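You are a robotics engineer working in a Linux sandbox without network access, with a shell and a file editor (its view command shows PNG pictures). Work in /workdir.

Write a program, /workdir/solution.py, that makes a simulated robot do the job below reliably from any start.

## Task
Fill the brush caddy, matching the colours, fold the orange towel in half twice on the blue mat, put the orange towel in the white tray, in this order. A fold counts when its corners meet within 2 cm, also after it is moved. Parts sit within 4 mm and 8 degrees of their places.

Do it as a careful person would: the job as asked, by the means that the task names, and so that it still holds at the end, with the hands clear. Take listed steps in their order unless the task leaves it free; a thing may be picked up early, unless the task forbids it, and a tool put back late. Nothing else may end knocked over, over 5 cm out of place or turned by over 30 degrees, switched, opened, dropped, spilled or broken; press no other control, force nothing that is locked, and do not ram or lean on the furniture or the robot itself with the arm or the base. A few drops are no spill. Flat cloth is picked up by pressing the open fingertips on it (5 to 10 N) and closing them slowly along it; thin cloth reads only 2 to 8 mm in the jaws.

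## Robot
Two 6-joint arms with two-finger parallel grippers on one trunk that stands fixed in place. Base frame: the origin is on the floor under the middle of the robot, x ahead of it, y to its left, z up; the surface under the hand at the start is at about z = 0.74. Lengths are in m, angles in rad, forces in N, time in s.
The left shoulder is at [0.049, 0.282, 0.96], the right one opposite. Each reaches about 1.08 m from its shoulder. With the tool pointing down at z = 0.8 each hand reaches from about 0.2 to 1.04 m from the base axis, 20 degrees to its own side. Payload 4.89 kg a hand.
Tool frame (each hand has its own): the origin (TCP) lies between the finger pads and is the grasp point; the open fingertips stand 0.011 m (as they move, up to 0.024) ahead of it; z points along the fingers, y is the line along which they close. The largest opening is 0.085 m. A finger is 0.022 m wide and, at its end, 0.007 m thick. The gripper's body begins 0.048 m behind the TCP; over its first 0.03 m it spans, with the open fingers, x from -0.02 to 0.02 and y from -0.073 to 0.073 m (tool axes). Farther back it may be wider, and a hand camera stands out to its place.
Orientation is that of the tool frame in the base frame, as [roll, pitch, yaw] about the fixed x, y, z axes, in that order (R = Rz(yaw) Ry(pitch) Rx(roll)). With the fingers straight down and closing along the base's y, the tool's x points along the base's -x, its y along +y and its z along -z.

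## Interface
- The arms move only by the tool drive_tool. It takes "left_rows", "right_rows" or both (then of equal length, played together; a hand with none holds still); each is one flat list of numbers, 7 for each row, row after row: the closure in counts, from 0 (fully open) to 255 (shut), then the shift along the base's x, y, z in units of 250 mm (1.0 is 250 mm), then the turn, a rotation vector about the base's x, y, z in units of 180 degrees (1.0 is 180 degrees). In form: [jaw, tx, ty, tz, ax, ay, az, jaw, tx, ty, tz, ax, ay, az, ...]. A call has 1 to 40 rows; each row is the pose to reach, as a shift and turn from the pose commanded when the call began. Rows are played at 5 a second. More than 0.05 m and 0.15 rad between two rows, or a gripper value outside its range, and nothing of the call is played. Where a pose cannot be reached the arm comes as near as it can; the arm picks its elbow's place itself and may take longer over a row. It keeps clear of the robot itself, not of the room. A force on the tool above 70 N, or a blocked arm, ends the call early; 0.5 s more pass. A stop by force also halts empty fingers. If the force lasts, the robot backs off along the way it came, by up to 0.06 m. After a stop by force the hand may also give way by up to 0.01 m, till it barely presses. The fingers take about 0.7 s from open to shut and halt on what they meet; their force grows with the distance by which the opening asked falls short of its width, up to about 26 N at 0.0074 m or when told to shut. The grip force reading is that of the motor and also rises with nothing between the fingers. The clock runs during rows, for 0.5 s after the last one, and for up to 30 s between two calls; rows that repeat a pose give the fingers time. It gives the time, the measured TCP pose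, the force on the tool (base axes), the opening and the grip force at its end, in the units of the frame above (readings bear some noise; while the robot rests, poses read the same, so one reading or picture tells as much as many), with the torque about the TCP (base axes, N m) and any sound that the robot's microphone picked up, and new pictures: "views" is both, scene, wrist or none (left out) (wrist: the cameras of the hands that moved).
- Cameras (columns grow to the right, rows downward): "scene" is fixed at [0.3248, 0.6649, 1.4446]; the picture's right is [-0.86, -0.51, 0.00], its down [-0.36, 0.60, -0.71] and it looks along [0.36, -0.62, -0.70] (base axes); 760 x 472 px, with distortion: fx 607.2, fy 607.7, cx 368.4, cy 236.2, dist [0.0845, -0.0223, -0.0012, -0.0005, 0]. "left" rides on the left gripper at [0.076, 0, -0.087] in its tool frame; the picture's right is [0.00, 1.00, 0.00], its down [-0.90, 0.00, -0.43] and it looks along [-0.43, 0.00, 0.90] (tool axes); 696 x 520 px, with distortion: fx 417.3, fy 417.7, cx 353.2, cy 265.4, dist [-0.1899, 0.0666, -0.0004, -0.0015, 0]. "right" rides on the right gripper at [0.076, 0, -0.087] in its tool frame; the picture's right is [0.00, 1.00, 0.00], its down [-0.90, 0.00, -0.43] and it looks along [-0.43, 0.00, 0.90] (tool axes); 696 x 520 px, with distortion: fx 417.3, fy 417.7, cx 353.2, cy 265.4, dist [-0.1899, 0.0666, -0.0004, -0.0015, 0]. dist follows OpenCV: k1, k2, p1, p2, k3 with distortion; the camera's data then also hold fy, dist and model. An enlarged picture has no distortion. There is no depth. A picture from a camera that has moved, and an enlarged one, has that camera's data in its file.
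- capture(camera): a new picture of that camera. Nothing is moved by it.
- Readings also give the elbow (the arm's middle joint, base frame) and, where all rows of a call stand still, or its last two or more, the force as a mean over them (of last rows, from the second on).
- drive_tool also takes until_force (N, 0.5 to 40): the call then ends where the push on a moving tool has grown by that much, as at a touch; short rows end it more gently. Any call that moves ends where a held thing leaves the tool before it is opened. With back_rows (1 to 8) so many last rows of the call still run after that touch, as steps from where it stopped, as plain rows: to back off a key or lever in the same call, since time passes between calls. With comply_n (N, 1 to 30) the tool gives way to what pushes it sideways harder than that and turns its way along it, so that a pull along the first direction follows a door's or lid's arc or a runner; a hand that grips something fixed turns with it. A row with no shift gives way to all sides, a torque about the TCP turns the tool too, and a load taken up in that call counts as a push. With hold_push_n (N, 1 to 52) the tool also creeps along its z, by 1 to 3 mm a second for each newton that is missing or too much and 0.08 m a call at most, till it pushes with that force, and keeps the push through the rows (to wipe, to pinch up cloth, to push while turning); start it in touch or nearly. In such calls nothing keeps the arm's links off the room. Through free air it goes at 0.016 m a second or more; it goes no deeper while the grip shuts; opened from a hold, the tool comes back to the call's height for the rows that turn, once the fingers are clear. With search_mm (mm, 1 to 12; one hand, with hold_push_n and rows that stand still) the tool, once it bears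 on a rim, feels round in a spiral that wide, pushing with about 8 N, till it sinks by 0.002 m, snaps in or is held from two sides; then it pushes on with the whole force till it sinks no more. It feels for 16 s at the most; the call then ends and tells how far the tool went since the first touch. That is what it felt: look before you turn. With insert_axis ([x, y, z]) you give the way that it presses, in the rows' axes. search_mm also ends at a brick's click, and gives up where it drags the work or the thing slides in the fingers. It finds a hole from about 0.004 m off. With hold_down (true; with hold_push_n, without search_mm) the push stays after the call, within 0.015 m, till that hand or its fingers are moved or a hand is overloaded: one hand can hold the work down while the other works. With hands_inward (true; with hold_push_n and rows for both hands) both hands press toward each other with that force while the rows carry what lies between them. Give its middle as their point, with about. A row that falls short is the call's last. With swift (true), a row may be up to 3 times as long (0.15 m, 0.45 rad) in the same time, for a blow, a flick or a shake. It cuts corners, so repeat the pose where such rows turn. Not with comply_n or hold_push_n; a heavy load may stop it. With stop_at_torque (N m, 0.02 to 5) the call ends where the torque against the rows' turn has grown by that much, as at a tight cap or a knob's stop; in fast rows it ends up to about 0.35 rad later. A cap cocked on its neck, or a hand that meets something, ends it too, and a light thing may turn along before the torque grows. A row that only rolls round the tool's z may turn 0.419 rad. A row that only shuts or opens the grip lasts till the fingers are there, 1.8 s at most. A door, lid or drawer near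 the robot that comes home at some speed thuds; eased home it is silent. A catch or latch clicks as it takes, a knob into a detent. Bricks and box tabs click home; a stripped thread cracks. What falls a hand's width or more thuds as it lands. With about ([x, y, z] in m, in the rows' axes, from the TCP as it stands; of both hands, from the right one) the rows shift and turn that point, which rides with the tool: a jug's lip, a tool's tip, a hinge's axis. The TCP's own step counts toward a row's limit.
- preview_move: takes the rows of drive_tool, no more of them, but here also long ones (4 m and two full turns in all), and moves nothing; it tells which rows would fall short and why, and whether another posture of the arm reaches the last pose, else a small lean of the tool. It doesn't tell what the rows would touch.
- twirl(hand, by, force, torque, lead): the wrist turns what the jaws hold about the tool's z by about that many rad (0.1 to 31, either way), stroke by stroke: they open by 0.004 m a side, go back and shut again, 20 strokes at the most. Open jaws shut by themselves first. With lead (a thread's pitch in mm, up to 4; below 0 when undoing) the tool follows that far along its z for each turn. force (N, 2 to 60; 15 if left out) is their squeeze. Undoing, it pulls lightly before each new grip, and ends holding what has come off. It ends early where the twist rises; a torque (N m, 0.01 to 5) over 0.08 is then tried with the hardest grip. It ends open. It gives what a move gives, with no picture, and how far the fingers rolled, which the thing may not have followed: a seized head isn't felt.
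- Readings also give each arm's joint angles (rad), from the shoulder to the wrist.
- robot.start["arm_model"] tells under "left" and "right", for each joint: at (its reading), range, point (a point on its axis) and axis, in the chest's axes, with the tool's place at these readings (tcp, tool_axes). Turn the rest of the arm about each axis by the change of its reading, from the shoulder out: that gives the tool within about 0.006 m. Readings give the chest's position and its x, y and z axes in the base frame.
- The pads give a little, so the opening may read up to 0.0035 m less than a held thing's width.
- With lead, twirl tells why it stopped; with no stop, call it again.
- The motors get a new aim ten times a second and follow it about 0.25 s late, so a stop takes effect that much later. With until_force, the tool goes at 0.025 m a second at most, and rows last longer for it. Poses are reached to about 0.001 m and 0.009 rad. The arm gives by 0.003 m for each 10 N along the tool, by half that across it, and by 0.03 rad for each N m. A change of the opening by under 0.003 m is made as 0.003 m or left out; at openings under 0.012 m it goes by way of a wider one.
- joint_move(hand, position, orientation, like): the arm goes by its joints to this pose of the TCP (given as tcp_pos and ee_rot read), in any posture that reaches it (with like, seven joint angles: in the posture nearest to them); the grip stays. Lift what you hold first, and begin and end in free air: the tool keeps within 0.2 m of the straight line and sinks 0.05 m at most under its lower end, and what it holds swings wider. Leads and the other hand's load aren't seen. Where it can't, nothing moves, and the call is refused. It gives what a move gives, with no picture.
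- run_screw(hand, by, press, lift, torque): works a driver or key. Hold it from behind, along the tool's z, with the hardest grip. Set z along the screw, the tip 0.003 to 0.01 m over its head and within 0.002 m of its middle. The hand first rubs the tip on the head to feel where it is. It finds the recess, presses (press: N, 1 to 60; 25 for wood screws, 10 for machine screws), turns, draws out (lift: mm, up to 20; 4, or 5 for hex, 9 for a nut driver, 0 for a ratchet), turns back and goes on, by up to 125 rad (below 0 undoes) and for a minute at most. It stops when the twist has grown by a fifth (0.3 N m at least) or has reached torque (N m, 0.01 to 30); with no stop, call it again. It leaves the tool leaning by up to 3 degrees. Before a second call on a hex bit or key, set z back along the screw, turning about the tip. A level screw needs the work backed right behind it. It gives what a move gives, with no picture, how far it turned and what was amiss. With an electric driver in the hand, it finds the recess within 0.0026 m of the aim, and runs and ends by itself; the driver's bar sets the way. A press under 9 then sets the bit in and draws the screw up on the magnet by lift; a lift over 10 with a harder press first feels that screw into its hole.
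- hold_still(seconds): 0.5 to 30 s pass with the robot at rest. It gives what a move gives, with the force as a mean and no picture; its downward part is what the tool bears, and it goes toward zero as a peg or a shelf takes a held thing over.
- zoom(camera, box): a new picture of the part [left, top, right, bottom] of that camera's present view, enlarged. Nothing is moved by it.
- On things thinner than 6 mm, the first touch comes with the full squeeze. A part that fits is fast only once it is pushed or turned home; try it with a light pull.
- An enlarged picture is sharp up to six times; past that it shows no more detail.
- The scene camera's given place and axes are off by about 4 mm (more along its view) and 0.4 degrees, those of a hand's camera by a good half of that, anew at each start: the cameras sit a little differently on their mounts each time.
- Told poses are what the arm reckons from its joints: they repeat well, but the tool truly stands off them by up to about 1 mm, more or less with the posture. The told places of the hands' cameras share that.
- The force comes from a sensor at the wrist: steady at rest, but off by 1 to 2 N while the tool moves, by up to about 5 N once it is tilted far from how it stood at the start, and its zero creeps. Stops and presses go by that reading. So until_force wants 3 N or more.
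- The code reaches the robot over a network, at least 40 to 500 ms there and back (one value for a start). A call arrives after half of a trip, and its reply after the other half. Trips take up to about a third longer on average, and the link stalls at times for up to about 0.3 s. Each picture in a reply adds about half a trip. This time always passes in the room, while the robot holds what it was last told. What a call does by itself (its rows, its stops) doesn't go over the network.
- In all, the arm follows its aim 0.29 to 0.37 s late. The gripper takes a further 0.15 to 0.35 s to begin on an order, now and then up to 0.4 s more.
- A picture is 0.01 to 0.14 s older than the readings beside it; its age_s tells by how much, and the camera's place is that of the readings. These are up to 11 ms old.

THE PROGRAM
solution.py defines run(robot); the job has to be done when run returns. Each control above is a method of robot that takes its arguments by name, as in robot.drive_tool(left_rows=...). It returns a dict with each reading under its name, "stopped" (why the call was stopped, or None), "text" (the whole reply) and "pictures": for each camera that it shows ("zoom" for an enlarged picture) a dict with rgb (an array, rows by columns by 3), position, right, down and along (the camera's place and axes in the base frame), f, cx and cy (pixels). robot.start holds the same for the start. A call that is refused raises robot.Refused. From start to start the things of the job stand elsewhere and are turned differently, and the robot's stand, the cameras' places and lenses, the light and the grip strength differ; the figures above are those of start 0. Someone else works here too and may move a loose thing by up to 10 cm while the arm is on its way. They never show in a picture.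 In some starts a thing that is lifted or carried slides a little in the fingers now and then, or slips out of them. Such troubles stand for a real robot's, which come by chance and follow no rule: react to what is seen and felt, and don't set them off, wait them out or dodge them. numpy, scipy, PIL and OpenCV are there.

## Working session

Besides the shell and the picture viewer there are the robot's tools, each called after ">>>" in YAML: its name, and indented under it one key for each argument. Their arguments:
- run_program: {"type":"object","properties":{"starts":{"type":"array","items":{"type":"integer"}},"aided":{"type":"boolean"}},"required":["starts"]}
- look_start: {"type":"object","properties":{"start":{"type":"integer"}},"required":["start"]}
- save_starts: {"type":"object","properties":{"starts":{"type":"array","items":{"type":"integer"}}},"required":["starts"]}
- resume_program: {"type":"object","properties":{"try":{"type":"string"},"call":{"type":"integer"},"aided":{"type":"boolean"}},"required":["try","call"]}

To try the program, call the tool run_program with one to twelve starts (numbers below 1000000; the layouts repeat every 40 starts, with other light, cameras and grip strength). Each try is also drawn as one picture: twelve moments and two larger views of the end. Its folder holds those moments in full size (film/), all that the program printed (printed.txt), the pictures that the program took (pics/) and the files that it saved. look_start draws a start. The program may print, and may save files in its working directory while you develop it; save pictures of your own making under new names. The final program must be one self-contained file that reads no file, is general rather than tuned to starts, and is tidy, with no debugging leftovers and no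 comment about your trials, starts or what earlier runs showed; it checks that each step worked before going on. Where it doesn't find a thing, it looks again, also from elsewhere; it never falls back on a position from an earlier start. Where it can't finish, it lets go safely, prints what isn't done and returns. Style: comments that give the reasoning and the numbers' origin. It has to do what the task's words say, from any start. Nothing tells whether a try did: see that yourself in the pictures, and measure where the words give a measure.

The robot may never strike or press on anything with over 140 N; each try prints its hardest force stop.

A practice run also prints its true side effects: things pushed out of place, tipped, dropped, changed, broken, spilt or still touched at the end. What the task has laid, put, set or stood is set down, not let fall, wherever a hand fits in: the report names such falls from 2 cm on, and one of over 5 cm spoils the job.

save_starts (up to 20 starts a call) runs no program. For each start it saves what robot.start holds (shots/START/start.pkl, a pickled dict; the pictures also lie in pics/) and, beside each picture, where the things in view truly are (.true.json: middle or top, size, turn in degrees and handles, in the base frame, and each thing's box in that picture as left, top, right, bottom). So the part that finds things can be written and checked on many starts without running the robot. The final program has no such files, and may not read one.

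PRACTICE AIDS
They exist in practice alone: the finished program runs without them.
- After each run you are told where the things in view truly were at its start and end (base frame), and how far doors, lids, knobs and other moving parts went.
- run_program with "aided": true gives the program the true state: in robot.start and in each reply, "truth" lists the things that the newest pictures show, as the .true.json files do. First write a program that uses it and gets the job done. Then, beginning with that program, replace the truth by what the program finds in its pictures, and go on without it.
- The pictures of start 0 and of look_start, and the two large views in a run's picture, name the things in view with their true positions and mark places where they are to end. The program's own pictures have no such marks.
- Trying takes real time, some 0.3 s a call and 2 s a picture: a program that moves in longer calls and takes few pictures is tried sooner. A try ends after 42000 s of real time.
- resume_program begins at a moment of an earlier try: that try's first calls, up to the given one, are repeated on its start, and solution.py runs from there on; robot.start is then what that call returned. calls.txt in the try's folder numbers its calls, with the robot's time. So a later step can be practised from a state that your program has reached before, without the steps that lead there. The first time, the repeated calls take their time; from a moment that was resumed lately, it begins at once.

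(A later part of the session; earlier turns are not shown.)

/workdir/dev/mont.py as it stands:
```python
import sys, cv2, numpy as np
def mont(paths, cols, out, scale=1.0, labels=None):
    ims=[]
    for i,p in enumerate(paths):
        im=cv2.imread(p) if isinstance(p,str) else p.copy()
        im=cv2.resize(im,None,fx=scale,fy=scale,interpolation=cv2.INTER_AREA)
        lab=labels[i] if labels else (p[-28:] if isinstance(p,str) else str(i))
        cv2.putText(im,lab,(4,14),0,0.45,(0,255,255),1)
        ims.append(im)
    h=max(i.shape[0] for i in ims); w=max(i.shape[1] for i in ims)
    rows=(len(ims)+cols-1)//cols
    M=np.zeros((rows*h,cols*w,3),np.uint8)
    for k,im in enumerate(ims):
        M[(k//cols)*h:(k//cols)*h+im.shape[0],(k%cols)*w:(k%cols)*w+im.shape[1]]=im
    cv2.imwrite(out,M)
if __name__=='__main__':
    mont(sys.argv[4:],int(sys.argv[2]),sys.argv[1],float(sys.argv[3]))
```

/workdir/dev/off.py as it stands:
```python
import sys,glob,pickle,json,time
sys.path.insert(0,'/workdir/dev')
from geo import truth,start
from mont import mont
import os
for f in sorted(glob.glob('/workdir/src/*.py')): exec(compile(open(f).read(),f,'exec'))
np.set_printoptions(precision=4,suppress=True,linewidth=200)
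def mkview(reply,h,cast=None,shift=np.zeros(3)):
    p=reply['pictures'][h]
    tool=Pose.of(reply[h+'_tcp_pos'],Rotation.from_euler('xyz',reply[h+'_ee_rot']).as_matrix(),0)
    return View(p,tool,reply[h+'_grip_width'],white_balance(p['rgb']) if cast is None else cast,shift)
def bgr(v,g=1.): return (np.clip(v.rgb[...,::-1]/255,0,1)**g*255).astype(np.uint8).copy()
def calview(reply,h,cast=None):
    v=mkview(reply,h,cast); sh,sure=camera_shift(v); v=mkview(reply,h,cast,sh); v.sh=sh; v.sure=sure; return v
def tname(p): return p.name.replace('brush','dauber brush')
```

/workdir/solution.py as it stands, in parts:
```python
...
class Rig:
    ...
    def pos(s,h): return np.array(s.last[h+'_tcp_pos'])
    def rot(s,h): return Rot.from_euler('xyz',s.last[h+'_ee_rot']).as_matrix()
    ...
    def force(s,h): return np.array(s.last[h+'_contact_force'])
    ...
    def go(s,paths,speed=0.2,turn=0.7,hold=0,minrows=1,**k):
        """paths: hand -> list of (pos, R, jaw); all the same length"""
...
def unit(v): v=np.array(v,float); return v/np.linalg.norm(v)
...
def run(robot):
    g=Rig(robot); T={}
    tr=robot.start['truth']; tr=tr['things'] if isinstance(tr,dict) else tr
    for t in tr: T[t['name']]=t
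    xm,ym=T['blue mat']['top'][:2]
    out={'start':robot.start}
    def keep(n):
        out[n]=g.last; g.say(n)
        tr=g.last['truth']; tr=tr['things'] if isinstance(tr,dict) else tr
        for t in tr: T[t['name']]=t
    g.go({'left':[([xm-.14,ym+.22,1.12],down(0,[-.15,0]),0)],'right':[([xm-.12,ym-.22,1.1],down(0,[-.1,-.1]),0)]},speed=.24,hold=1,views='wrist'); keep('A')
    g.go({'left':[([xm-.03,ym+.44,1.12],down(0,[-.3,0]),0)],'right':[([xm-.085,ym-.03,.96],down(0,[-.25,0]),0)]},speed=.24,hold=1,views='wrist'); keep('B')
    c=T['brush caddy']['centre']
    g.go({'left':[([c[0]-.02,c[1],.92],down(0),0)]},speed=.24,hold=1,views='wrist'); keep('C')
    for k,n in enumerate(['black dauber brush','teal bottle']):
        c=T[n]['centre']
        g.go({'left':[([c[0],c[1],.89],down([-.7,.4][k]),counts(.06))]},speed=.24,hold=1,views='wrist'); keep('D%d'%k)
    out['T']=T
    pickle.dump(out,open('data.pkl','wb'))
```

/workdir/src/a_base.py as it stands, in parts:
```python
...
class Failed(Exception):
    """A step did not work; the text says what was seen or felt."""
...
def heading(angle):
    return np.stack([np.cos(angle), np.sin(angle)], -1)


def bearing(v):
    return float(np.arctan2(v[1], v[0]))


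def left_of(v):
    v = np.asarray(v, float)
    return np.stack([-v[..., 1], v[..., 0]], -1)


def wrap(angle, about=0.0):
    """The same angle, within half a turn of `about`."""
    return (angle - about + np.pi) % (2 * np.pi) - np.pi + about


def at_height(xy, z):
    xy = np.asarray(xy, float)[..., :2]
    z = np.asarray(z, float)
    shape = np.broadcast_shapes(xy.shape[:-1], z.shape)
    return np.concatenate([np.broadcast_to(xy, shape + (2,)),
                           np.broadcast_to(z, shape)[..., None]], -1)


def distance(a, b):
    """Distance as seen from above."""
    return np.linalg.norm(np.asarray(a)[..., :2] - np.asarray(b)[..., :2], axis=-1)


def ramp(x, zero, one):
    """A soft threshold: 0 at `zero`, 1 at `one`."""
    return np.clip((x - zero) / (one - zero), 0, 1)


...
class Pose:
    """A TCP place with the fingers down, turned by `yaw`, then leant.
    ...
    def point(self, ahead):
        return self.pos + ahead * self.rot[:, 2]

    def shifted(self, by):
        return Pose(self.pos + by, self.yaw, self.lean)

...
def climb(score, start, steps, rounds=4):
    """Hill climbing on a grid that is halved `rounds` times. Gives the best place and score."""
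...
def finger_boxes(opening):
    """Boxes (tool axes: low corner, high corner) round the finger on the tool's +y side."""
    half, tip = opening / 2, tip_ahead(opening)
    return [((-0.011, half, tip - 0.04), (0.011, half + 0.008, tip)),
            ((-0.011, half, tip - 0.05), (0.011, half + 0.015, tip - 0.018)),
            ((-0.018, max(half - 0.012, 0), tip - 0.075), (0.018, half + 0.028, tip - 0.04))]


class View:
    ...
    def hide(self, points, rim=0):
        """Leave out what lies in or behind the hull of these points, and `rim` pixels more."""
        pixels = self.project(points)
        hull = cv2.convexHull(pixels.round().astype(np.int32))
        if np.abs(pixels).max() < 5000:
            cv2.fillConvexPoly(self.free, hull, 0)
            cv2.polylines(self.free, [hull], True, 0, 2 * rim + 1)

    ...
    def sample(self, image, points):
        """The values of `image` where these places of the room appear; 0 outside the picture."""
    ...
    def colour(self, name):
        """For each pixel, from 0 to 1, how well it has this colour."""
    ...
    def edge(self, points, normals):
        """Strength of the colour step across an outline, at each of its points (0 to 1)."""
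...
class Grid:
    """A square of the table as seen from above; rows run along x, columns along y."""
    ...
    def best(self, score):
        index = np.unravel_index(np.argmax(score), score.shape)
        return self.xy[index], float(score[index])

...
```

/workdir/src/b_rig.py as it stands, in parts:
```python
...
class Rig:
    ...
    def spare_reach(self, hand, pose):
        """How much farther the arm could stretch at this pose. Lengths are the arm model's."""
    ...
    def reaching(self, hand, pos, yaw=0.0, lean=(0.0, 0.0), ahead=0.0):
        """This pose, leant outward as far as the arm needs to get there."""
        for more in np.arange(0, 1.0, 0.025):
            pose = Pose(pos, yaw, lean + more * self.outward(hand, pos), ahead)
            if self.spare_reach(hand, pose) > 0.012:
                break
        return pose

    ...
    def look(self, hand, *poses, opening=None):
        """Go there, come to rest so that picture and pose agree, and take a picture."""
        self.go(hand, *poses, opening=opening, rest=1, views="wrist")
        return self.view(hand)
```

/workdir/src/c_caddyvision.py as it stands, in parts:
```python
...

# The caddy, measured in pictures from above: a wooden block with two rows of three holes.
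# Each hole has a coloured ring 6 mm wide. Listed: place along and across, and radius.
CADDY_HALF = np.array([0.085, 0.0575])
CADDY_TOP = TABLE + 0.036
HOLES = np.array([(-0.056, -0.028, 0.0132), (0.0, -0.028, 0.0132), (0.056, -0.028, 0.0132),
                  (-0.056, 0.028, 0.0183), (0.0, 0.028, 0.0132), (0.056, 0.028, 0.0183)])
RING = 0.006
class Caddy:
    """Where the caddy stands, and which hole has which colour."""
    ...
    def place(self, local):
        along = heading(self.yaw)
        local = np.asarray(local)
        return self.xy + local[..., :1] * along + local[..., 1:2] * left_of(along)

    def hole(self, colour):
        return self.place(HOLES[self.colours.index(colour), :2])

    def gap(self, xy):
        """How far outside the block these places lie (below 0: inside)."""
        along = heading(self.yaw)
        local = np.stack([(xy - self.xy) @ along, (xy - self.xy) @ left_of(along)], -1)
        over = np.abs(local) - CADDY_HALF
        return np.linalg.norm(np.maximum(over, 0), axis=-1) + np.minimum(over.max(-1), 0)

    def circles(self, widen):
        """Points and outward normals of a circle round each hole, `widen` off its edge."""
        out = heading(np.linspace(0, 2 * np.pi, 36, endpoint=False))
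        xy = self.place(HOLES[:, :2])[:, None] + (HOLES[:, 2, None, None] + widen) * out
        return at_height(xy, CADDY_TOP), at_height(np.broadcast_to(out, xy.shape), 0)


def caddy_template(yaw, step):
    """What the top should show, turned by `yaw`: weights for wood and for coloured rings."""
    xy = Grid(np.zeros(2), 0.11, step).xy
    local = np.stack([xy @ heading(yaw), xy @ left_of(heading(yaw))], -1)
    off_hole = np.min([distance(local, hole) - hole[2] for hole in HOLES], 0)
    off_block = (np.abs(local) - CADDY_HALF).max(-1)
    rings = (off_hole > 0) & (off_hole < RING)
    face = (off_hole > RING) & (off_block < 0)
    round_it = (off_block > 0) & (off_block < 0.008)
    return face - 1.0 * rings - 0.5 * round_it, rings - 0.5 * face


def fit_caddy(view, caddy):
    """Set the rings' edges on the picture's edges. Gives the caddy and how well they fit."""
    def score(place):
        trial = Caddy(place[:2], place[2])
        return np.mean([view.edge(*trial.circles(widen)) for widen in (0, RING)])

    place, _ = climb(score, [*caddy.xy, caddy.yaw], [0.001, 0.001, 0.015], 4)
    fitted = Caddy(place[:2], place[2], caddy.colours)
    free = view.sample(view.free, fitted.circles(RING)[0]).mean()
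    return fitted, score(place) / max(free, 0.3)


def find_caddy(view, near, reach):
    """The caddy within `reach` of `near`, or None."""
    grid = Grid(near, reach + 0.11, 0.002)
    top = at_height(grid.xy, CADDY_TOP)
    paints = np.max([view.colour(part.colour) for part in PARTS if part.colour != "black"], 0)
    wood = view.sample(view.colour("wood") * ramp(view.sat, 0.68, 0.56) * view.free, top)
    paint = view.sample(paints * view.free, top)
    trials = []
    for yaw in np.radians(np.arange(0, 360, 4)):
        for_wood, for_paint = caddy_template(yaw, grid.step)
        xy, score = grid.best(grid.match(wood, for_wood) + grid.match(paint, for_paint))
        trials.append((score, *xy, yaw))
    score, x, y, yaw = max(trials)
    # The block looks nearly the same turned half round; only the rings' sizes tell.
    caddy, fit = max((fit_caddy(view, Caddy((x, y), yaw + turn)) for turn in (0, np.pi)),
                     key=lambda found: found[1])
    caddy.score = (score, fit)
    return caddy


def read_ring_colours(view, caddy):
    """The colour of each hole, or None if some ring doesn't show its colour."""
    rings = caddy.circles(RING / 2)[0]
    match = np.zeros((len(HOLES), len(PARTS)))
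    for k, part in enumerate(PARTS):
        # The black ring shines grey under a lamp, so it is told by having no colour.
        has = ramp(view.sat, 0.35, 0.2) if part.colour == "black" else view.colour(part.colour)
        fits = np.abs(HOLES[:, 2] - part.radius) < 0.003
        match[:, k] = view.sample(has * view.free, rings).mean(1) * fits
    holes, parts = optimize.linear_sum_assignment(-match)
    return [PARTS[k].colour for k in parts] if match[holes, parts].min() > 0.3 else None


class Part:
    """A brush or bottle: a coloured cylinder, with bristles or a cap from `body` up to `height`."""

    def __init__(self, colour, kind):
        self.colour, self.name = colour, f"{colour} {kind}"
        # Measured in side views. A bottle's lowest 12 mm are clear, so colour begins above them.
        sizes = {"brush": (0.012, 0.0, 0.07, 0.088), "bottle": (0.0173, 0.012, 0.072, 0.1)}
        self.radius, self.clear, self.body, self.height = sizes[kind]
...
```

```bash
cd /workdir && python3 - <<'EOF'
p='/workdir/src/c_caddyvision.py'; s=open(p).read()
s=s[:s.index('def find_caddy')]
s+='''def find_caddy(view, near, reach):
    """The caddy within `reach` of `near` and how well it fits, from 0 to 1."""
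    grid = Grid(near, reach + 0.11, 0.002)
    top = at_height(grid.xy, CADDY_TOP)
    paints = np.max([view.colour(part.colour) for part in PARTS if part.colour != "black"], 0)
    wood = view.sample(view.colour("wood") * ramp(view.sat, 0.68, 0.56) * view.free, top)
    paint = view.sample(paints * view.free, top)
    trials = []
    for yaw in np.radians(np.arange(0, 360, 4)):
        for_wood, for_paint = caddy_template(yaw, grid.step)
        xy, score = grid.best(grid.match(wood, for_wood) + grid.match(paint, for_paint))
        trials.append((score, *xy, yaw))
    score, x, y, yaw = max(trials)
    # The block looks nearly the same turned half round; only the rings' sizes tell.
    both = [fit_caddy(view, Caddy((x, y), yaw + turn)) for turn in (0, np.pi)]
    return max(both, key=lambda found: found[1])[0], score


def read_ring_colours(view, caddy):
    """The colour of each hole, or None if some ring doesn't show its colour."""
    rings = caddy.circles(RING / 2)[0]
    match = np.zeros((len(HOLES), len(PARTS)))
    for k, part in enumerate(PARTS):
        # The black ring shines grey under a lamp, so it is told by having no colour.
        has = ramp(view.sat, 0.4, 0.25) if part.colour == "black" else view.colour(part.colour)
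        fits = np.abs(HOLES[:, 2] - part.radius) < 0.003
        match[:, k] = view.sample(has * view.free, rings).mean(1) * fits
    holes, parts = optimize.linear_sum_assignment(-match)
    return [PARTS[k].colour for k in parts] if match[holes, parts].min() > 0.25 else None


class Part:
    """A brush or bottle: a coloured cylinder, with bristles or a cap from `body` up to `height`."""

    def __init__(self, colour, kind):
        self.colour, self.name = colour, f"{colour} {kind}"
        # Measured in side views. A bottle's lowest 10 mm are clear, so its colour begins higher.
        sizes = {"brush": (0.012, 0.0, 0.07, 0.088), "bottle": (0.0173, 0.01, 0.072, 0.1)}
        self.radius, self.clear, self.body, self.height = sizes[kind]

    def hull(self, foot, axis=UP):
        """Points round both ends."""
        across = unit(np.cross(axis, [0.6, 0.7, 0.4]))
        turn = heading(np.linspace(0, 2 * np.pi, 12, endpoint=False))
        rim = (self.radius + 0.001) * turn @ [across, np.cross(axis, across)]
        return np.concatenate([foot + rim, foot + self.height * axis + rim])


PARTS = [Part(colour, "brush") for colour in ("red", "green", "yellow", "black")]
PARTS += [Part(colour, "bottle") for colour in ("teal", "purple")]
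TOP_RADIUS = 0.0112     # of the bristles and of the cap alike


def sight_lines(view, foot, axis):
    """Directions square to a cylinder's axis: away from the camera and sideways; and the slant."""
    ray = unit(foot + 0.035 * axis - view.origin)
    across = ray - axis * np.sum(ray * axis, -1, keepdims=True)
    return unit(across), np.cross(axis, unit(across)), np.linalg.norm(across, axis=-1)


def part_score(view, has, part, foot, axis=UP, lowest=0.0):
    """How well the part's colour fits the picture with its foot at these places, and how much
    of it shows there. What is nearer its foot than `lowest` is hidden."""
    away, side, slant = sight_lines(view, foot, axis)
    r = part.radius
    along = np.linspace(max(part.clear, lowest) + 0.006, part.body - 0.006, 4)

    def ribs(offsets, along=along):
        return np.stack([foot + offset + t * axis for offset in offsets for t in along], -2)

    body = ribs([r * (np.sin(a) * side - np.cos(a) * away) for a in (-0.8, 0, 0.8)])
    free = view.sample(view.free, body)
    score = (view.sample(has, body) * free).sum(-1) / np.maximum(free.sum(-1), 1)
    not_there = [(0.8, ribs([(r + 0.005) * side, -(r + 0.005) * side]))]
    if not lowest:
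        not_there.append((0.3, ribs([-(r + 0.002) * away], [-0.004, -0.01])))
    if part.colour != "black":      # bristles may be black
        not_there.append((0.3, ribs([0 * away], [part.height])))
    for weight, points in not_there:
        score -= weight * view.sample(has, points).mean(-1)
    # Seen along its axis, a part shows next to nothing of its side.
    return score, free.mean(-1) * ramp(slant, 0.03, 0.25)


def find_part(views, part, grid, caddy, axes=(UP,)):
    """The most likely foot of the part on the table, its axis (one of `axes`), and the score."""
    maps = [view.colour(part.colour) * view.free for view in views]
    trials = []
    for axis in axes:
        foot = at_height(grid.xy, TABLE + part.radius * (1 - axis[2]))
        scores, shown = np.swapaxes([part_score(view, has, part, foot, axis)
                                     for view, has in zip(views, maps)], 0, 1)
        score = (scores * shown).sum(0) / (shown.sum(0) + 0.2)
        xy, score = grid.best(score * (caddy.gap(grid.xy) > part.radius - 0.004))
        trials.append((at_height(xy, foot[0, 0, 2]), axis, score))
    return max(trials, key=lambda trial: trial[2])


def outline_score(view, has, part, foot, axis=UP):
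    """How well the part's two side lines lie on edges of the picture, with its colour inside."""
    out = sight_lines(view, foot, axis)[1] * np.array([1, -1])[:, None, None]
    along = np.linspace(part.clear + 0.004, part.body - 0.008, 14)[:, None]
    points = foot + along * axis + part.radius * out
    return (view.edge(points, out) * (0.3 + view.sample(has, points - 0.003 * out))).mean()


def fit_standing(views, part, foot):
    """The exact foot of a standing part; each picture fixes it across its line of sight."""
    maps = [view.colour(part.colour) for view in views]

    def score(xy):
        return np.mean([outline_score(view, has, part, at_height(xy, TABLE))
                        for view, has in zip(views, maps)])

    trials = Grid(foot, 0.005, 0.001).xy.reshape(-1, 2)
    return at_height(climb(score, max(trials, key=score), [0.0005, 0.0005], 2)[0], TABLE)


MAT_HALF = 0.21     # the mat is square and lies square to the robot


def find_mat(views, near, reach):
    """The mat's middle: where blue and the towel's orange fill its square. And the score."""
    grid = Grid(near, reach + MAT_HALF + 0.04, 0.005)
    table = at_height(grid.xy, TABLE)
    seen = sum(view.sample((2 * np.maximum(view.colour("blue"), view.colour("orange")) - 1)
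                           * view.free, table) for view in views)
    inside = np.abs(Grid(np.zeros(2), MAT_HALF + 0.04, grid.step).xy).max(-1) <= MAT_HALF
    return grid.best(grid.match(np.clip(seen, -1, 1), 2.0 * inside - 1))


'''
open(p,'w').write(s)
EOF
cat > src/d_caddy.py <<'EOF'
# ---------------------------------------------------------------- filling the caddy

HOLE_FLOOR = TABLE + 0.005
GRIP_AT = 0.055     # above a part's foot: on its body, and the fingertips clear the caddy
PAD = 0.012         # the middle of the pads' hold lies this far ahead of the TCP
CARRY = TABLE + 0.12    # a foot or fingertip this high clears the tallest part by 15 mm


def hand_points(opening):
    """Points all over the fingers, the gripper's body and the camera, in tool axes."""
    boxes = finger_boxes(opening) + [((-0.02, 0, -0.08), (0.02, 0.073, -0.048)),
                                     ((0.05, 0, -0.11), (0.1, 0.03, -0.075))]
    points = np.concatenate([
        list(itertools.product(*(np.linspace(a, b, 2 + int((b - a) / 0.006))
                                 for a, b in zip(low, high)))) for low, high in boxes])
    return np.concatenate([points, points * [1, -1, 1]])


class CaddyJob:
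    """The left hand puts each part into the hole of its colour."""

    hand = "left"

    def __init__(self, rig, mat):
        self.rig, self.mat = rig, mat
        self.caddy = None
        self.standing = {}      # part -> foot, for those on the table
        self.seated = set()
        self.surveys = 0

    def run(self):
        self.survey()
        # The low brushes go in first, so that the hand never works beside a taller bottle.
        for _ in range(4):
            for part in PARTS:
                if part not in self.seated:
                    try:
                        self.put_in(part)
                    except Failed as trouble:
                        print(f"{part.name}: {trouble}; looking again")
                        self.let_go()
                        self.survey()
            if len(self.seated) == len(PARTS):
                return
        raise Failed("not in the caddy: "
                     + ", ".join(part.name for part in PARTS if part not in self.seated))

    # ------------------------------------------------------------ looking

    def above(self, xy, z, yaw=0.0, lean=(0.0, 0.0)):
        return self.rig.reaching(self.hand, at_height(xy, z), yaw, lean)

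    def survey(self):
        """Find the caddy and the loose parts, left of the mat, from three places high up."""
        # Each new survey stands a little elsewhere, to see what was hidden from the last.
        middle = self.mat + [0, 0.33] + 0.05 * heading(2.4 * self.surveys) * min(self.surveys, 1)
        self.surveys += 1
        stands = [((-0.15, -0.2), 0.5, -0.1), ((-0.15, 0.22), -0.5, -0.1), ((0.04, 0), 0, -0.25)]
        views = [self.rig.look(self.hand, self.above(middle + off, 1.1, yaw, back * heading(yaw)),
                               opening=OPEN) for off, yaw, back in stands]
        colours = self.caddy and self.caddy.colours
        self.caddy, _ = max((find_caddy(view, middle, 0.33) for view in views),
                            key=lambda found: found[1])
        self.caddy.colours = colours
        for yaw in (0.0, -0.8, 0.8):
            close = self.rig.look(self.hand, self.above(self.caddy.xy, 0.93, yaw))
            self.caddy, fit = fit_caddy(close, self.caddy)
            self.caddy.colours = colours or read_ring_colours(close, self.caddy)
            if fit > 0.4 and self.caddy.colours:
                break
        else:
            raise Failed("the caddy and its coloured rings were not found")
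        self.standing = {}
        grid = Grid(self.mat + [0.09, 0.33], 0.335, 0.004)      # begins at the table's near edge
        # Black comes last: shadows and bristles are dark too, so all that is known is left out.
        for part in sorted(PARTS, key=lambda part: part.colour == "black"):
            if part.colour == "black":
                self.hide_known(views)
            if part not in self.seated:
                foot, _, score = find_part(views, part, grid, self.caddy)
                if score > 0.25:
                    self.standing[part] = foot

    def feet(self):
        """Where the foot of each upright part is known to be."""
        seats = {part: at_height(self.caddy.hole(part.colour), HOLE_FLOOR) for part in self.seated}
        return {**self.standing, **seats}

    def hide_known(self, views, but=None):
        corners = self.caddy.place(CADDY_HALF * np.array([(1, 1), (1, -1), (-1, 1), (-1, -1)]))
        block = at_height(corners[:, None], [TABLE, CADDY_TOP]).reshape(-1, 3)
        for view in views:
            view.hide(block)
            for part, foot in self.feet().items():
                if part is not but:
                    view.hide(part.hull(foot), 2)

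    def locate(self, part, yaw):
        """Find a standing part exactly, from two sides, ending over it at about this yaw."""
        foot = self.standing[part]
        aside = -1.2 if wrap(yaw - bearing(self.rig.outward(self.hand, foot))) > 0 else 1.2
        views = [self.rig.look(self.hand, self.above(foot, CARRY + 0.04, turn),
                               opening=self.wide(part)) for turn in (yaw + aside, yaw)]
        foot, _, score = find_part(views, part, Grid(foot, 0.03, 0.002), self.caddy)
        foot = fit_standing(views, part, foot)
        last, shown = part_score(views[-1], views[-1].colour(part.colour), part, foot)
        if score < 0.3 or (shown > 0.5 and last < 0.15):
            raise Failed("it doesn't stand where it was seen before")
        self.standing[part] = foot

    def refind_caddy(self, view):
        """Follow the caddy, which may have been moved since it was last seen."""
        caddy, fit = fit_caddy(view, self.caddy)
        if fit < 0.4:
            caddy, _ = find_caddy(view, self.caddy.xy, 0.12)
            caddy, fit = fit_caddy(view, Caddy(caddy.xy, caddy.yaw, self.caddy.colours))
        if fit < 0.4:
            raise Failed("the caddy is not to be seen")
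        moved = distance(caddy.xy, self.caddy.xy)
        self.caddy = caddy
        return moved

    # ------------------------------------------------------------ planning

    @staticmethod
    def wide(part):
        return 2 * part.radius + 0.02

    @staticmethod
    def holding(foot, yaw, pitch):
        """The tool's pose with an upright part's foot there. The jaws' line stays level, so the
        part stays upright as long as the pitch about that line is kept."""
        return Pose(foot + GRIP_AT * UP, yaw, pitch * heading(yaw), PAD)

    def room(self, pose, points, part):
        """The least gap between the hand, coming straight down to this pose, and other things."""
        points = pose.pos + points @ pose.rot.T
        gaps = [0.02, *self.caddy.gap(points[points[:, 2] < CADDY_TOP + 0.002, :2])]
        for other, foot in self.feet().items():
            if other is not part:
                low = points[points[:, 2] < foot[2] + other.height + 0.004]
                radius = np.where(low[:, 2] < foot[2] + other.body + 0.006,
                                  other.radius, TOP_RADIUS)
                gaps.extend(distance(low, foot) - radius - 0.001)
        return min(gaps)

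    def best_yaw(self, part, foot, pitch):
        """The yaw with most room for the hand at this foot, and that room; None if out of reach."""
        outward = bearing(self.rig.outward(self.hand, foot))
        points = hand_points(self.wide(part))
        trials = []
        for turn in np.arange(-1.6, 1.61, 0.1):
            lifted = self.holding(at_height(foot, CARRY), outward + turn, pitch)
            if self.rig.spare_reach(self.hand, lifted) > 0.01:
                room = self.room(self.holding(foot, outward + turn, pitch), points, part)
                trials.append((room - 0.003 * abs(turn), outward + turn, room))
        return max(trials)[1:] if trials else None

    def plan(self, part):
        """The least pitch that reaches both the part and its hole, and the yaw to take it with."""
        seat = at_height(self.caddy.hole(part.colour), HOLE_FLOOR)
        for pitch in np.arange(0, 0.61, 0.1):
            take = self.best_yaw(part, self.standing[part], pitch)
            put = self.best_yaw(part, seat, pitch)
            if take and put and (min(take[1], put[1]) > 0.003 or not pitch):
                return pitch, take[0]
        raise Failed("the hand can't reach it and its hole")

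    # ------------------------------------------------------------ moving

    def put_in(self, part):
        if part not in self.standing:
            raise Failed("not seen standing on the table")
        self.locate(part, self.plan(part)[1])
        pitch, yaw = self.plan(part)
        self.take(part, yaw, pitch)
        self.insert(part, pitch)

    def take(self, part, yaw, pitch):
        rig, hand, foot = self.rig, self.hand, self.standing[part]
        grip = self.holding(foot, yaw, pitch)
        rig.go(hand, grip.shifted(0.08 * UP), grip.shifted(0.065 * UP), rest=1)
        if rig.go(hand, grip, speed=0.025, until_force=6):
            raise Failed("the fingers met something on the way down")
        rig.go(hand, opening=0.0, rest=1)
        self.check_held(part)
        del self.standing[part]
        rig.go(hand, grip.shifted((CARRY - TABLE) * UP), speed=0.15, views="wrist", rest=1)
        self.check_held(part)

    def check_held(self, part):
        # The pads give by up to 3.5 mm, and a brush's collar is 2 mm wider than its handle.
        if abs(self.rig.opening(self.hand) - 2 * part.radius) > 0.005:
            raise Failed("it is not between the jaws")

    def insert(self, part, pitch):
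        rig, hand = self.rig, self.hand

        def over_hole(z):
            return self.holding(at_height(self.caddy.hole(part.colour), z), yaw, pitch)

        for z in (CARRY, CADDY_TOP + 0.015):
            if z == CARRY:
                yaw = self.best_yaw(part, at_height(self.caddy.hole(part.colour), HOLE_FLOOR), pitch)[0]
            view = rig.look(hand, over_hole(z))
            self.check_held(part)
            view.hide(part.hull(view.tool.point(PAD) - GRIP_AT * UP), 3)
            self.refind_caddy(view)
        rig.go(hand, over_hole(CADDY_TOP + 0.006), rest=1)
        rig.go(hand, over_hole(HOLE_FLOOR - 0.004), speed=0.012, until_force=5)
        foot = rig.pose(hand).point(PAD)[2] - GRIP_AT
        print(part.name, "down to", round(foot, 4), rig.force(hand), rig.opening(hand))
        if foot > CADDY_TOP - 0.012:
            rig.go(hand, least=2, hold_push_n=9, search_mm=5, insert_axis=[0, 0, -1])
            foot = rig.pose(hand).point(PAD)[2] - GRIP_AT
            print(rig.reading["text"][:300], foot)
        self.let_go()
        self.seated.add(part)

    def let_go(self):
        """Open by a little and rise straight up, clear of all parts."""
        rig, hand = self.rig, self.hand
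        rig.go(hand, opening=min(max(rig.opening(hand) + 0.014, rig.asked[hand]), OPEN), rest=1)
        pose = rig.pose(hand)
        rig.go(hand, pose.shifted(max(CARRY + 0.04 - pose.pos[2], 0) * UP), speed=0.15)


EOF
cat > dev/tail1.py <<'EOF'
import pickle
LOG=[]
def _wrap():
    ov=Rig.view
    def view(s,h):
        v=ov(s,h); r=s.reading
        if h in (r.get('pictures') or {}):
            import traceback; tag='/'.join(f.name for f in traceback.extract_stack()[-4:-1])
            LOG.append((tag,h,{k:(x if k!='pictures' else {h:x[h]}) for k,x in r.items() if k!='text'},s.cast[h],s.shift[h]))
        return v
    Rig.view=view
_wrap()
def truth_of(rig,name):
    tr=rig.reading.get('truth') or []
    for t in (tr['things'] if isinstance(tr,dict) else tr):
        if t['name']==name.replace('brush','dauber brush') or t['name']==name: return t
_loc=CaddyJob.locate
def loc(s,part,yaw):
    _loc(s,part,yaw); t=truth_of(s.rig,part.name)
    if t: print(part.name,'err',((s.standing[part]-t['centre'])[:2]*1000).round(1),end=' ')
CaddyJob.locate=loc
def run(robot):
    rig=Rig(robot)
    mat,sc=find_mat([rig.view(h) for h in HANDS],np.array([.62,-.2]),.35)
    v=rig.look('right',rig.reaching('right',[*(mat+[-.12,-.22]),1.1],0,(-.1,-.1)),opening=OPEN)
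    mat2,sc2=find_mat([v],mat,.1); print(mat,sc,mat2,sc2)
    try: CaddyJob(rig,mat2).run()
    finally: pickle.dump(LOG,open('log.pkl','wb'))
EOF
cat src/*.py dev/tail1.py > solution.py; python3 -c "import solution"
```

```text
(no output)
```

>>> run_program:
  starts: [0]
  aided: true

```text
start 0: the program crashed; ended at 242 s after 97 calls; force stops 0; side effects: none; picture: runs/017_start0/film.png
truly, at the start (base frame, m): brush caddy middle [0.693, 0.152, 0.758], turned 3.0 degrees; red dauber brush middle [0.499, 0.161, 0.784], turned 125.0 degrees; green dauber brush middle [0.873, 0.312, 0.784], turned -97.0 degrees; yellow dauber brush middle [0.555, 0.241, 0.784], turned -149.0 degrees; black dauber brush middle [0.947, 0.185, 0.784], turned 174.0 degrees; teal bottle middle [0.586, 0.385, 0.79], turned -17.0 degrees; purple bottle middle [0.56, 0.183, 0.79], turned -91.0 degrees; orange towel middle [0.736, -0.112, 0.759], its own corners [[0.68, -0.013, 0.743], [0.654, -0.122, 0.743], [0.731, -0.257, 0.743], [0.727, -0.036, 0.777]], 31% lying open; blue mat top [0.695, -0.08, 0.74], turned 90.0 degrees; tray top [0.655, -0.43, 0.744], turned -90.0 degrees; white tray middle [0.655, -0.43, 0.755], turned -90.0 degrees
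truly, at the end (base frame, m): brush caddy middle [0.693, 0.152, 0.758], turned 4.0 degrees; red dauber brush middle [0.639, 0.12, 0.792], turned 117.0 degrees; green dauber brush middle [0.696, 0.124, 0.792], turned -110.0 degrees; yellow dauber brush middle [0.75, 0.127, 0.792], turned -118.0 degrees; black dauber brush middle [0.692, 0.18, 0.792], turned 116.0 degrees; teal bottle middle [0.635, 0.176, 0.798], turned -42.0 degrees; purple bottle middle [0.747, 0.184, 0.798], turned -107.0 degrees; orange towel middle [0.736, -0.112, 0.759], its own corners [[0.68, -0.013, 0.743], [0.654, -0.122, 0.743], [0.731, -0.257, 0.743], [0.727, -0.036, 0.777]], 31% lying open; blue mat top [0.695, -0.08, 0.74], turned 90.0 degrees; tray top [0.655, -0.43, 0.744], turned -90.0 degrees; white tray middle [0.655, -0.43, 0.755], turned -90.0 degrees
[ 0.695 -0.08 ] 0.8349515199661255 [ 0.695 -0.08 ] 0.6386719346046448
red brush err [-0.8  1. ] red brush down to 0.7486 [-0.1 -0.2  1.1] 0.0263
green brush err [-0.3  0.5] green brush down to 0.7478 [ 0.2 -0.1  0.3] 0.0263
yellow brush err [ 1.2 -0.8] yellow brush down to 0.7475 [-0.1 -0.3  0.9] 0.0263
black brush err [-0.2  0.5] black brush down to 0.7476 [ 0.1 -0.4  1.6] 0.026
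teal bottle err [0.8 0.5] teal bottle: the caddy is not to be seen; looking again
purple bottle err [-0.   0.3] purple bottle down to 0.7485 [0.1 0.  1.1] 0.0336
teal bottle: not seen standing on the table; looking again
teal bottle: not seen standing on the table; looking again
teal bottle: not seen standing on the table; looking again
Traceback (most recent call last):
  File "solution.py", line 835, in run
    try: CaddyJob(rig,mat2).run()
         ~~~~~~~~~~~~~~~~~~~~~~^^
  File "solution.py", line 626, in run
    raise Failed("not in the caddy: "
<run_path>.Failed: not in the caddy: teal bottle
```

```bash
cd /workdir && cat >> dev/off.py <<'EOF'
def load(run):
    out=[]
    for tag,h,r,cast,sh in pickle.load(open(f'/workdir/runs/{run}/log.pkl','rb')):
        v=mkview(r,h,cast,sh); v.tag=tag; v.hand=h; v.r=r
        tr=r.get('truth') or []; v.T={t['name']:t for t in (tr['things'] if isinstance(tr,dict) else tr)}; out.append(v)
    return out
def shade(v,g=.8):
    im=bgr(v,g); im[v.free<.5]=im[v.free<.5]//2+np.array([40,0,40],np.uint8); return im
EOF
cat > dev/t8.py <<'EOF'
exec(open('/workdir/dev/off.py').read())
V=load('017_start0'); ims=[]
for i,v in enumerate(V):
    if 'insert' in v.tag:
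        c=v.T['brush caddy']; k=Caddy(c['centre'][:2],np.radians(c['yaw']))
        part=min(PARTS,key=lambda p:np.linalg.norm(np.array(v.T.get(tname(p),{'centre':[9,9,9]})['centre'])-v.tool.pos))
        v.hide(part.hull(v.tool.point(PAD)-GRIP_AT*UP),3)
        k2,fit=fit_caddy(v,k); print(i,part.name,((k2.xy-k.xy)*1000).round(1),'%.2f'%fit,((np.array(v.T[tname(part)]['centre'])-v.tool.point(PAD))*1000).round(1),v.T[tname(part)]['tilt'])
        if part.colour in('red','teal','black'): ims.append(shade(v))
mont(ims,3,'view/a.png',.62)
EOF
python3 dev/t8.py
```

```text
9 red brush [-0.4 -0.4] 0.57 [  0.3  -0.1 -12.1] 1
10 red brush [-1.  -0.5] 0.55 [  0.6  -0.8 -12. ] 0
13 green brush [-0.5  0. ] 0.58 [  1.7  -0.6 -10.9] 0
14 green brush [-0.4 -0.3] 0.56 [  1.1  -0.6 -10.4] 0
17 yellow brush [0.5 0. ] 0.56 [ -1.2   0.3 -10.9] 0
18 yellow brush [ 0.2 -0.1] 0.53 [ -1.    0.7 -10.2] 1
21 black brush [0.5 0. ] 0.53 [  0.3  -0.3 -10.6] 1
22 black brush [0.1 0. ] 0.53 [  0.1   0.2 -10.7] 1
25 teal bottle [ 0.1 -0.1] 0.55 [-0.6  0.7 -4.5] 0
26 teal bottle [-0.2  0.2] 0.29 [-0.3  0.6 -4.1] 0
33 purple bottle [0.4 0.4] 0.50 [-0.   0.2 -5. ] 0
34 purple bottle [0.2 0. ] 0.46 [-0.3  0.5 -5.9] 0
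```

View /workdir/view/a.png

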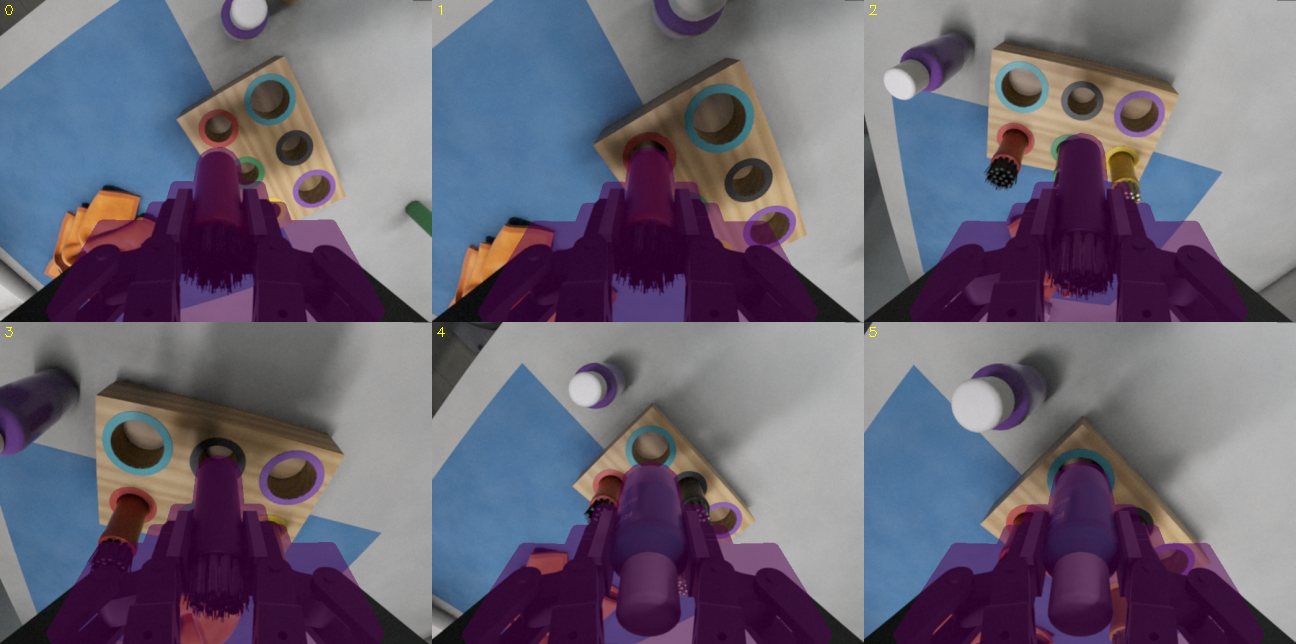

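```bash
cd /workdir && python3 - <<'EOF'
p='/workdir/src/c_caddyvision.py'; s=open(p).read()
a=s.index('def fit_caddy'); b=s.index('def find_caddy')
s=s[:a]+'''def fit_caddy(view, caddy):
    """Set the edges of rings and block on the picture's edges. Gives the caddy and how well
    the part of it that shows fits, from 0 to 1; a true fit gives 0.5 to 0.6."""
    def score(place):
        return view.edge(*Caddy(place[:2], place[2]).outline()).sum()

    place, total = climb(score, [*caddy.xy, caddy.yaw], [0.001, 0.001, 0.015], 4)
    caddy = Caddy(place[:2], place[2], caddy.colours)
    fit = total / max(view.sample(view.free, caddy.outline()[0]).sum(), 60)
    if caddy.colours:
        # The holes repeat, so a caddy moved by just one hole would fit but for its colours.
        rings = [(view.sample(view.colour(colour) * view.free, ring), view.sample(view.free, ring))
                 for colour, ring in zip(caddy.colours, caddy.circles(RING / 2)[0])
                 if colour != "black"]
        right, shown = np.sum(rings, (0, 2))
        fit *= ramp((right + 3) / (shown + 3), 0.3, 0.6)
    return caddy, fit


'''+s[b:]
s=s.replace('''

def caddy_template''','''
    def outline(self):
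        """Points and normals of all edges of the top."""
        points, normals = np.concatenate([self.circles(0), self.circles(RING)], 1).reshape(2, -1, 3)
        sides = heading(np.arange(4) * np.pi / 2)[:, None]
        border = (sides + np.linspace(-0.95, 0.95, 30)[:, None] * left_of(sides)) * CADDY_HALF
        out = np.repeat(self.place(sides) - self.xy, 30, 1)
        return (np.concatenate([points, at_height(self.place(border), CADDY_TOP).reshape(-1, 3)]),
                np.concatenate([normals, at_height(out, 0).reshape(-1, 3)]))


def caddy_template''')
open(p,'w').write(s)
p='/workdir/src/d_caddy.py'; s=open(p).read()
s=s.replace("HOLE_FLOOR = TABLE + 0.005","HOLE_FLOOR = TABLE + 0.008      # felt with a part")
s=s.replace('''            self.refind_caddy(view)
''','''            for other in self.seated:
                view.hide(other.hull(self.feet()[other]))
            self.refind_caddy(view)
''').replace("fit < 0.4","fit < 0.35").replace("fit > 0.4","fit > 0.35")
s=s.replace('''        print(part.name, "down to", round(foot, 4), rig.force(hand), rig.opening(hand))
''','''        print("z", round(foot, 4), end="; ")
''')
open(p,'w').write(s)
s=open('/workdir/dev/t8.py').read()
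s=s.replace("k=Caddy(c['centre'][:2],np.radians(c['yaw']))","k=Caddy(c['centre'][:2],np.radians(c['yaw']),['red','green','yellow','teal','black','purple'])").replace("'%.2f'%fit,","'%.2f'%fit,[round(fit_caddy(v,Caddy(k.xy+d,k.yaw,k.colours))[1],2) for d in ([.056,0],[.01,0],[0,.02],[-.056,0])],")
open('/workdir/dev/t8.py','w').write(s)
s=open('/workdir/dev/tail1.py').read()
s=s.replace("""    if t: print(part.name,'err',((s.standing[part]-t['centre'])[:2]*1000).round(1),end=' ')""","""    if t: print(part.colour[0],'%.1f'%(distance(s.standing[part],t['centre'])*1000),end=' ')""").replace("; print(mat,sc,mat2,sc2)","").replace("    finally:","    except Failed as e: print('FAILED',e)\n    finally:")
open('/workdir/dev/tail1.py','w').write(s)
EOF
python3 dev/t8.py | cut -c1-150 | sed 's/np.float64//g'; cat src/*.py dev/tail1.py > solution.py
```

```text
9 red brush [-0.4 -0.4] 0.55 [np.float32(0.0), np.float32(0.05), np.float32(0.0), np.float32(0.0)] [  0.3  -0.1 -12.1] 1
10 red brush [-0.9 -0.5] 0.55 [np.float32(0.0), np.float32(0.05), np.float32(0.0), np.float32(0.0)] [  0.6  -0.8 -12. ] 0
13 green brush [-0.5  0. ] 0.56 [np.float32(0.0), np.float32(0.09), np.float32(0.0), np.float32(0.0)] [  1.7  -0.6 -10.9] 0
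14 green brush [-0.2 -0.4] 0.54 [np.float32(0.0), np.float32(0.09), np.float32(0.0), np.float32(0.0)] [  1.1  -0.6 -10.4] 0
17 yellow brush [0.4 0.1] 0.54 [np.float32(0.0), np.float32(0.04), np.float32(0.0), np.float32(0.0)] [ -1.2   0.3 -10.9] 0
18 yellow brush [ 0.2 -0.1] 0.53 [np.float32(0.0), np.float32(0.0), np.float32(0.0), np.float32(0.0)] [ -1.    0.7 -10.2] 1
21 black brush [0.5 0. ] 0.52 [np.float32(0.0), np.float32(0.04), np.float32(0.0), np.float32(0.0)] [  0.3  -0.3 -10.6] 1
22 black brush [0.1 0. ] 0.52 [np.float32(0.0), np.float32(0.07), np.float32(0.0), np.float32(0.0)] [  0.1   0.2 -10.7] 1
25 teal bottle [ 0.  -0.1] 0.52 [np.float32(0.0), np.float32(0.2), np.float32(0.0), np.float32(0.0)] [-0.6  0.7 -4.5] 0
26 teal bottle [-0.1 -0.1] 0.51 [np.float32(0.03), np.float32(0.11), np.float32(0.0), np.float32(0.0)] [-0.3  0.6 -4.1] 0
33 purple bottle [0.4 0.5] 0.49 [np.float32(0.0), np.float32(0.1), np.float32(0.0), np.float32(0.0)] [-0.   0.2 -5. ] 0
34 purple bottle [0.2 0. ] 0.46 [np.float32(0.0), np.float32(0.06), np.float32(0.0), np.float32(0.0)] [-0.3  0.5 -5.9] 0
```

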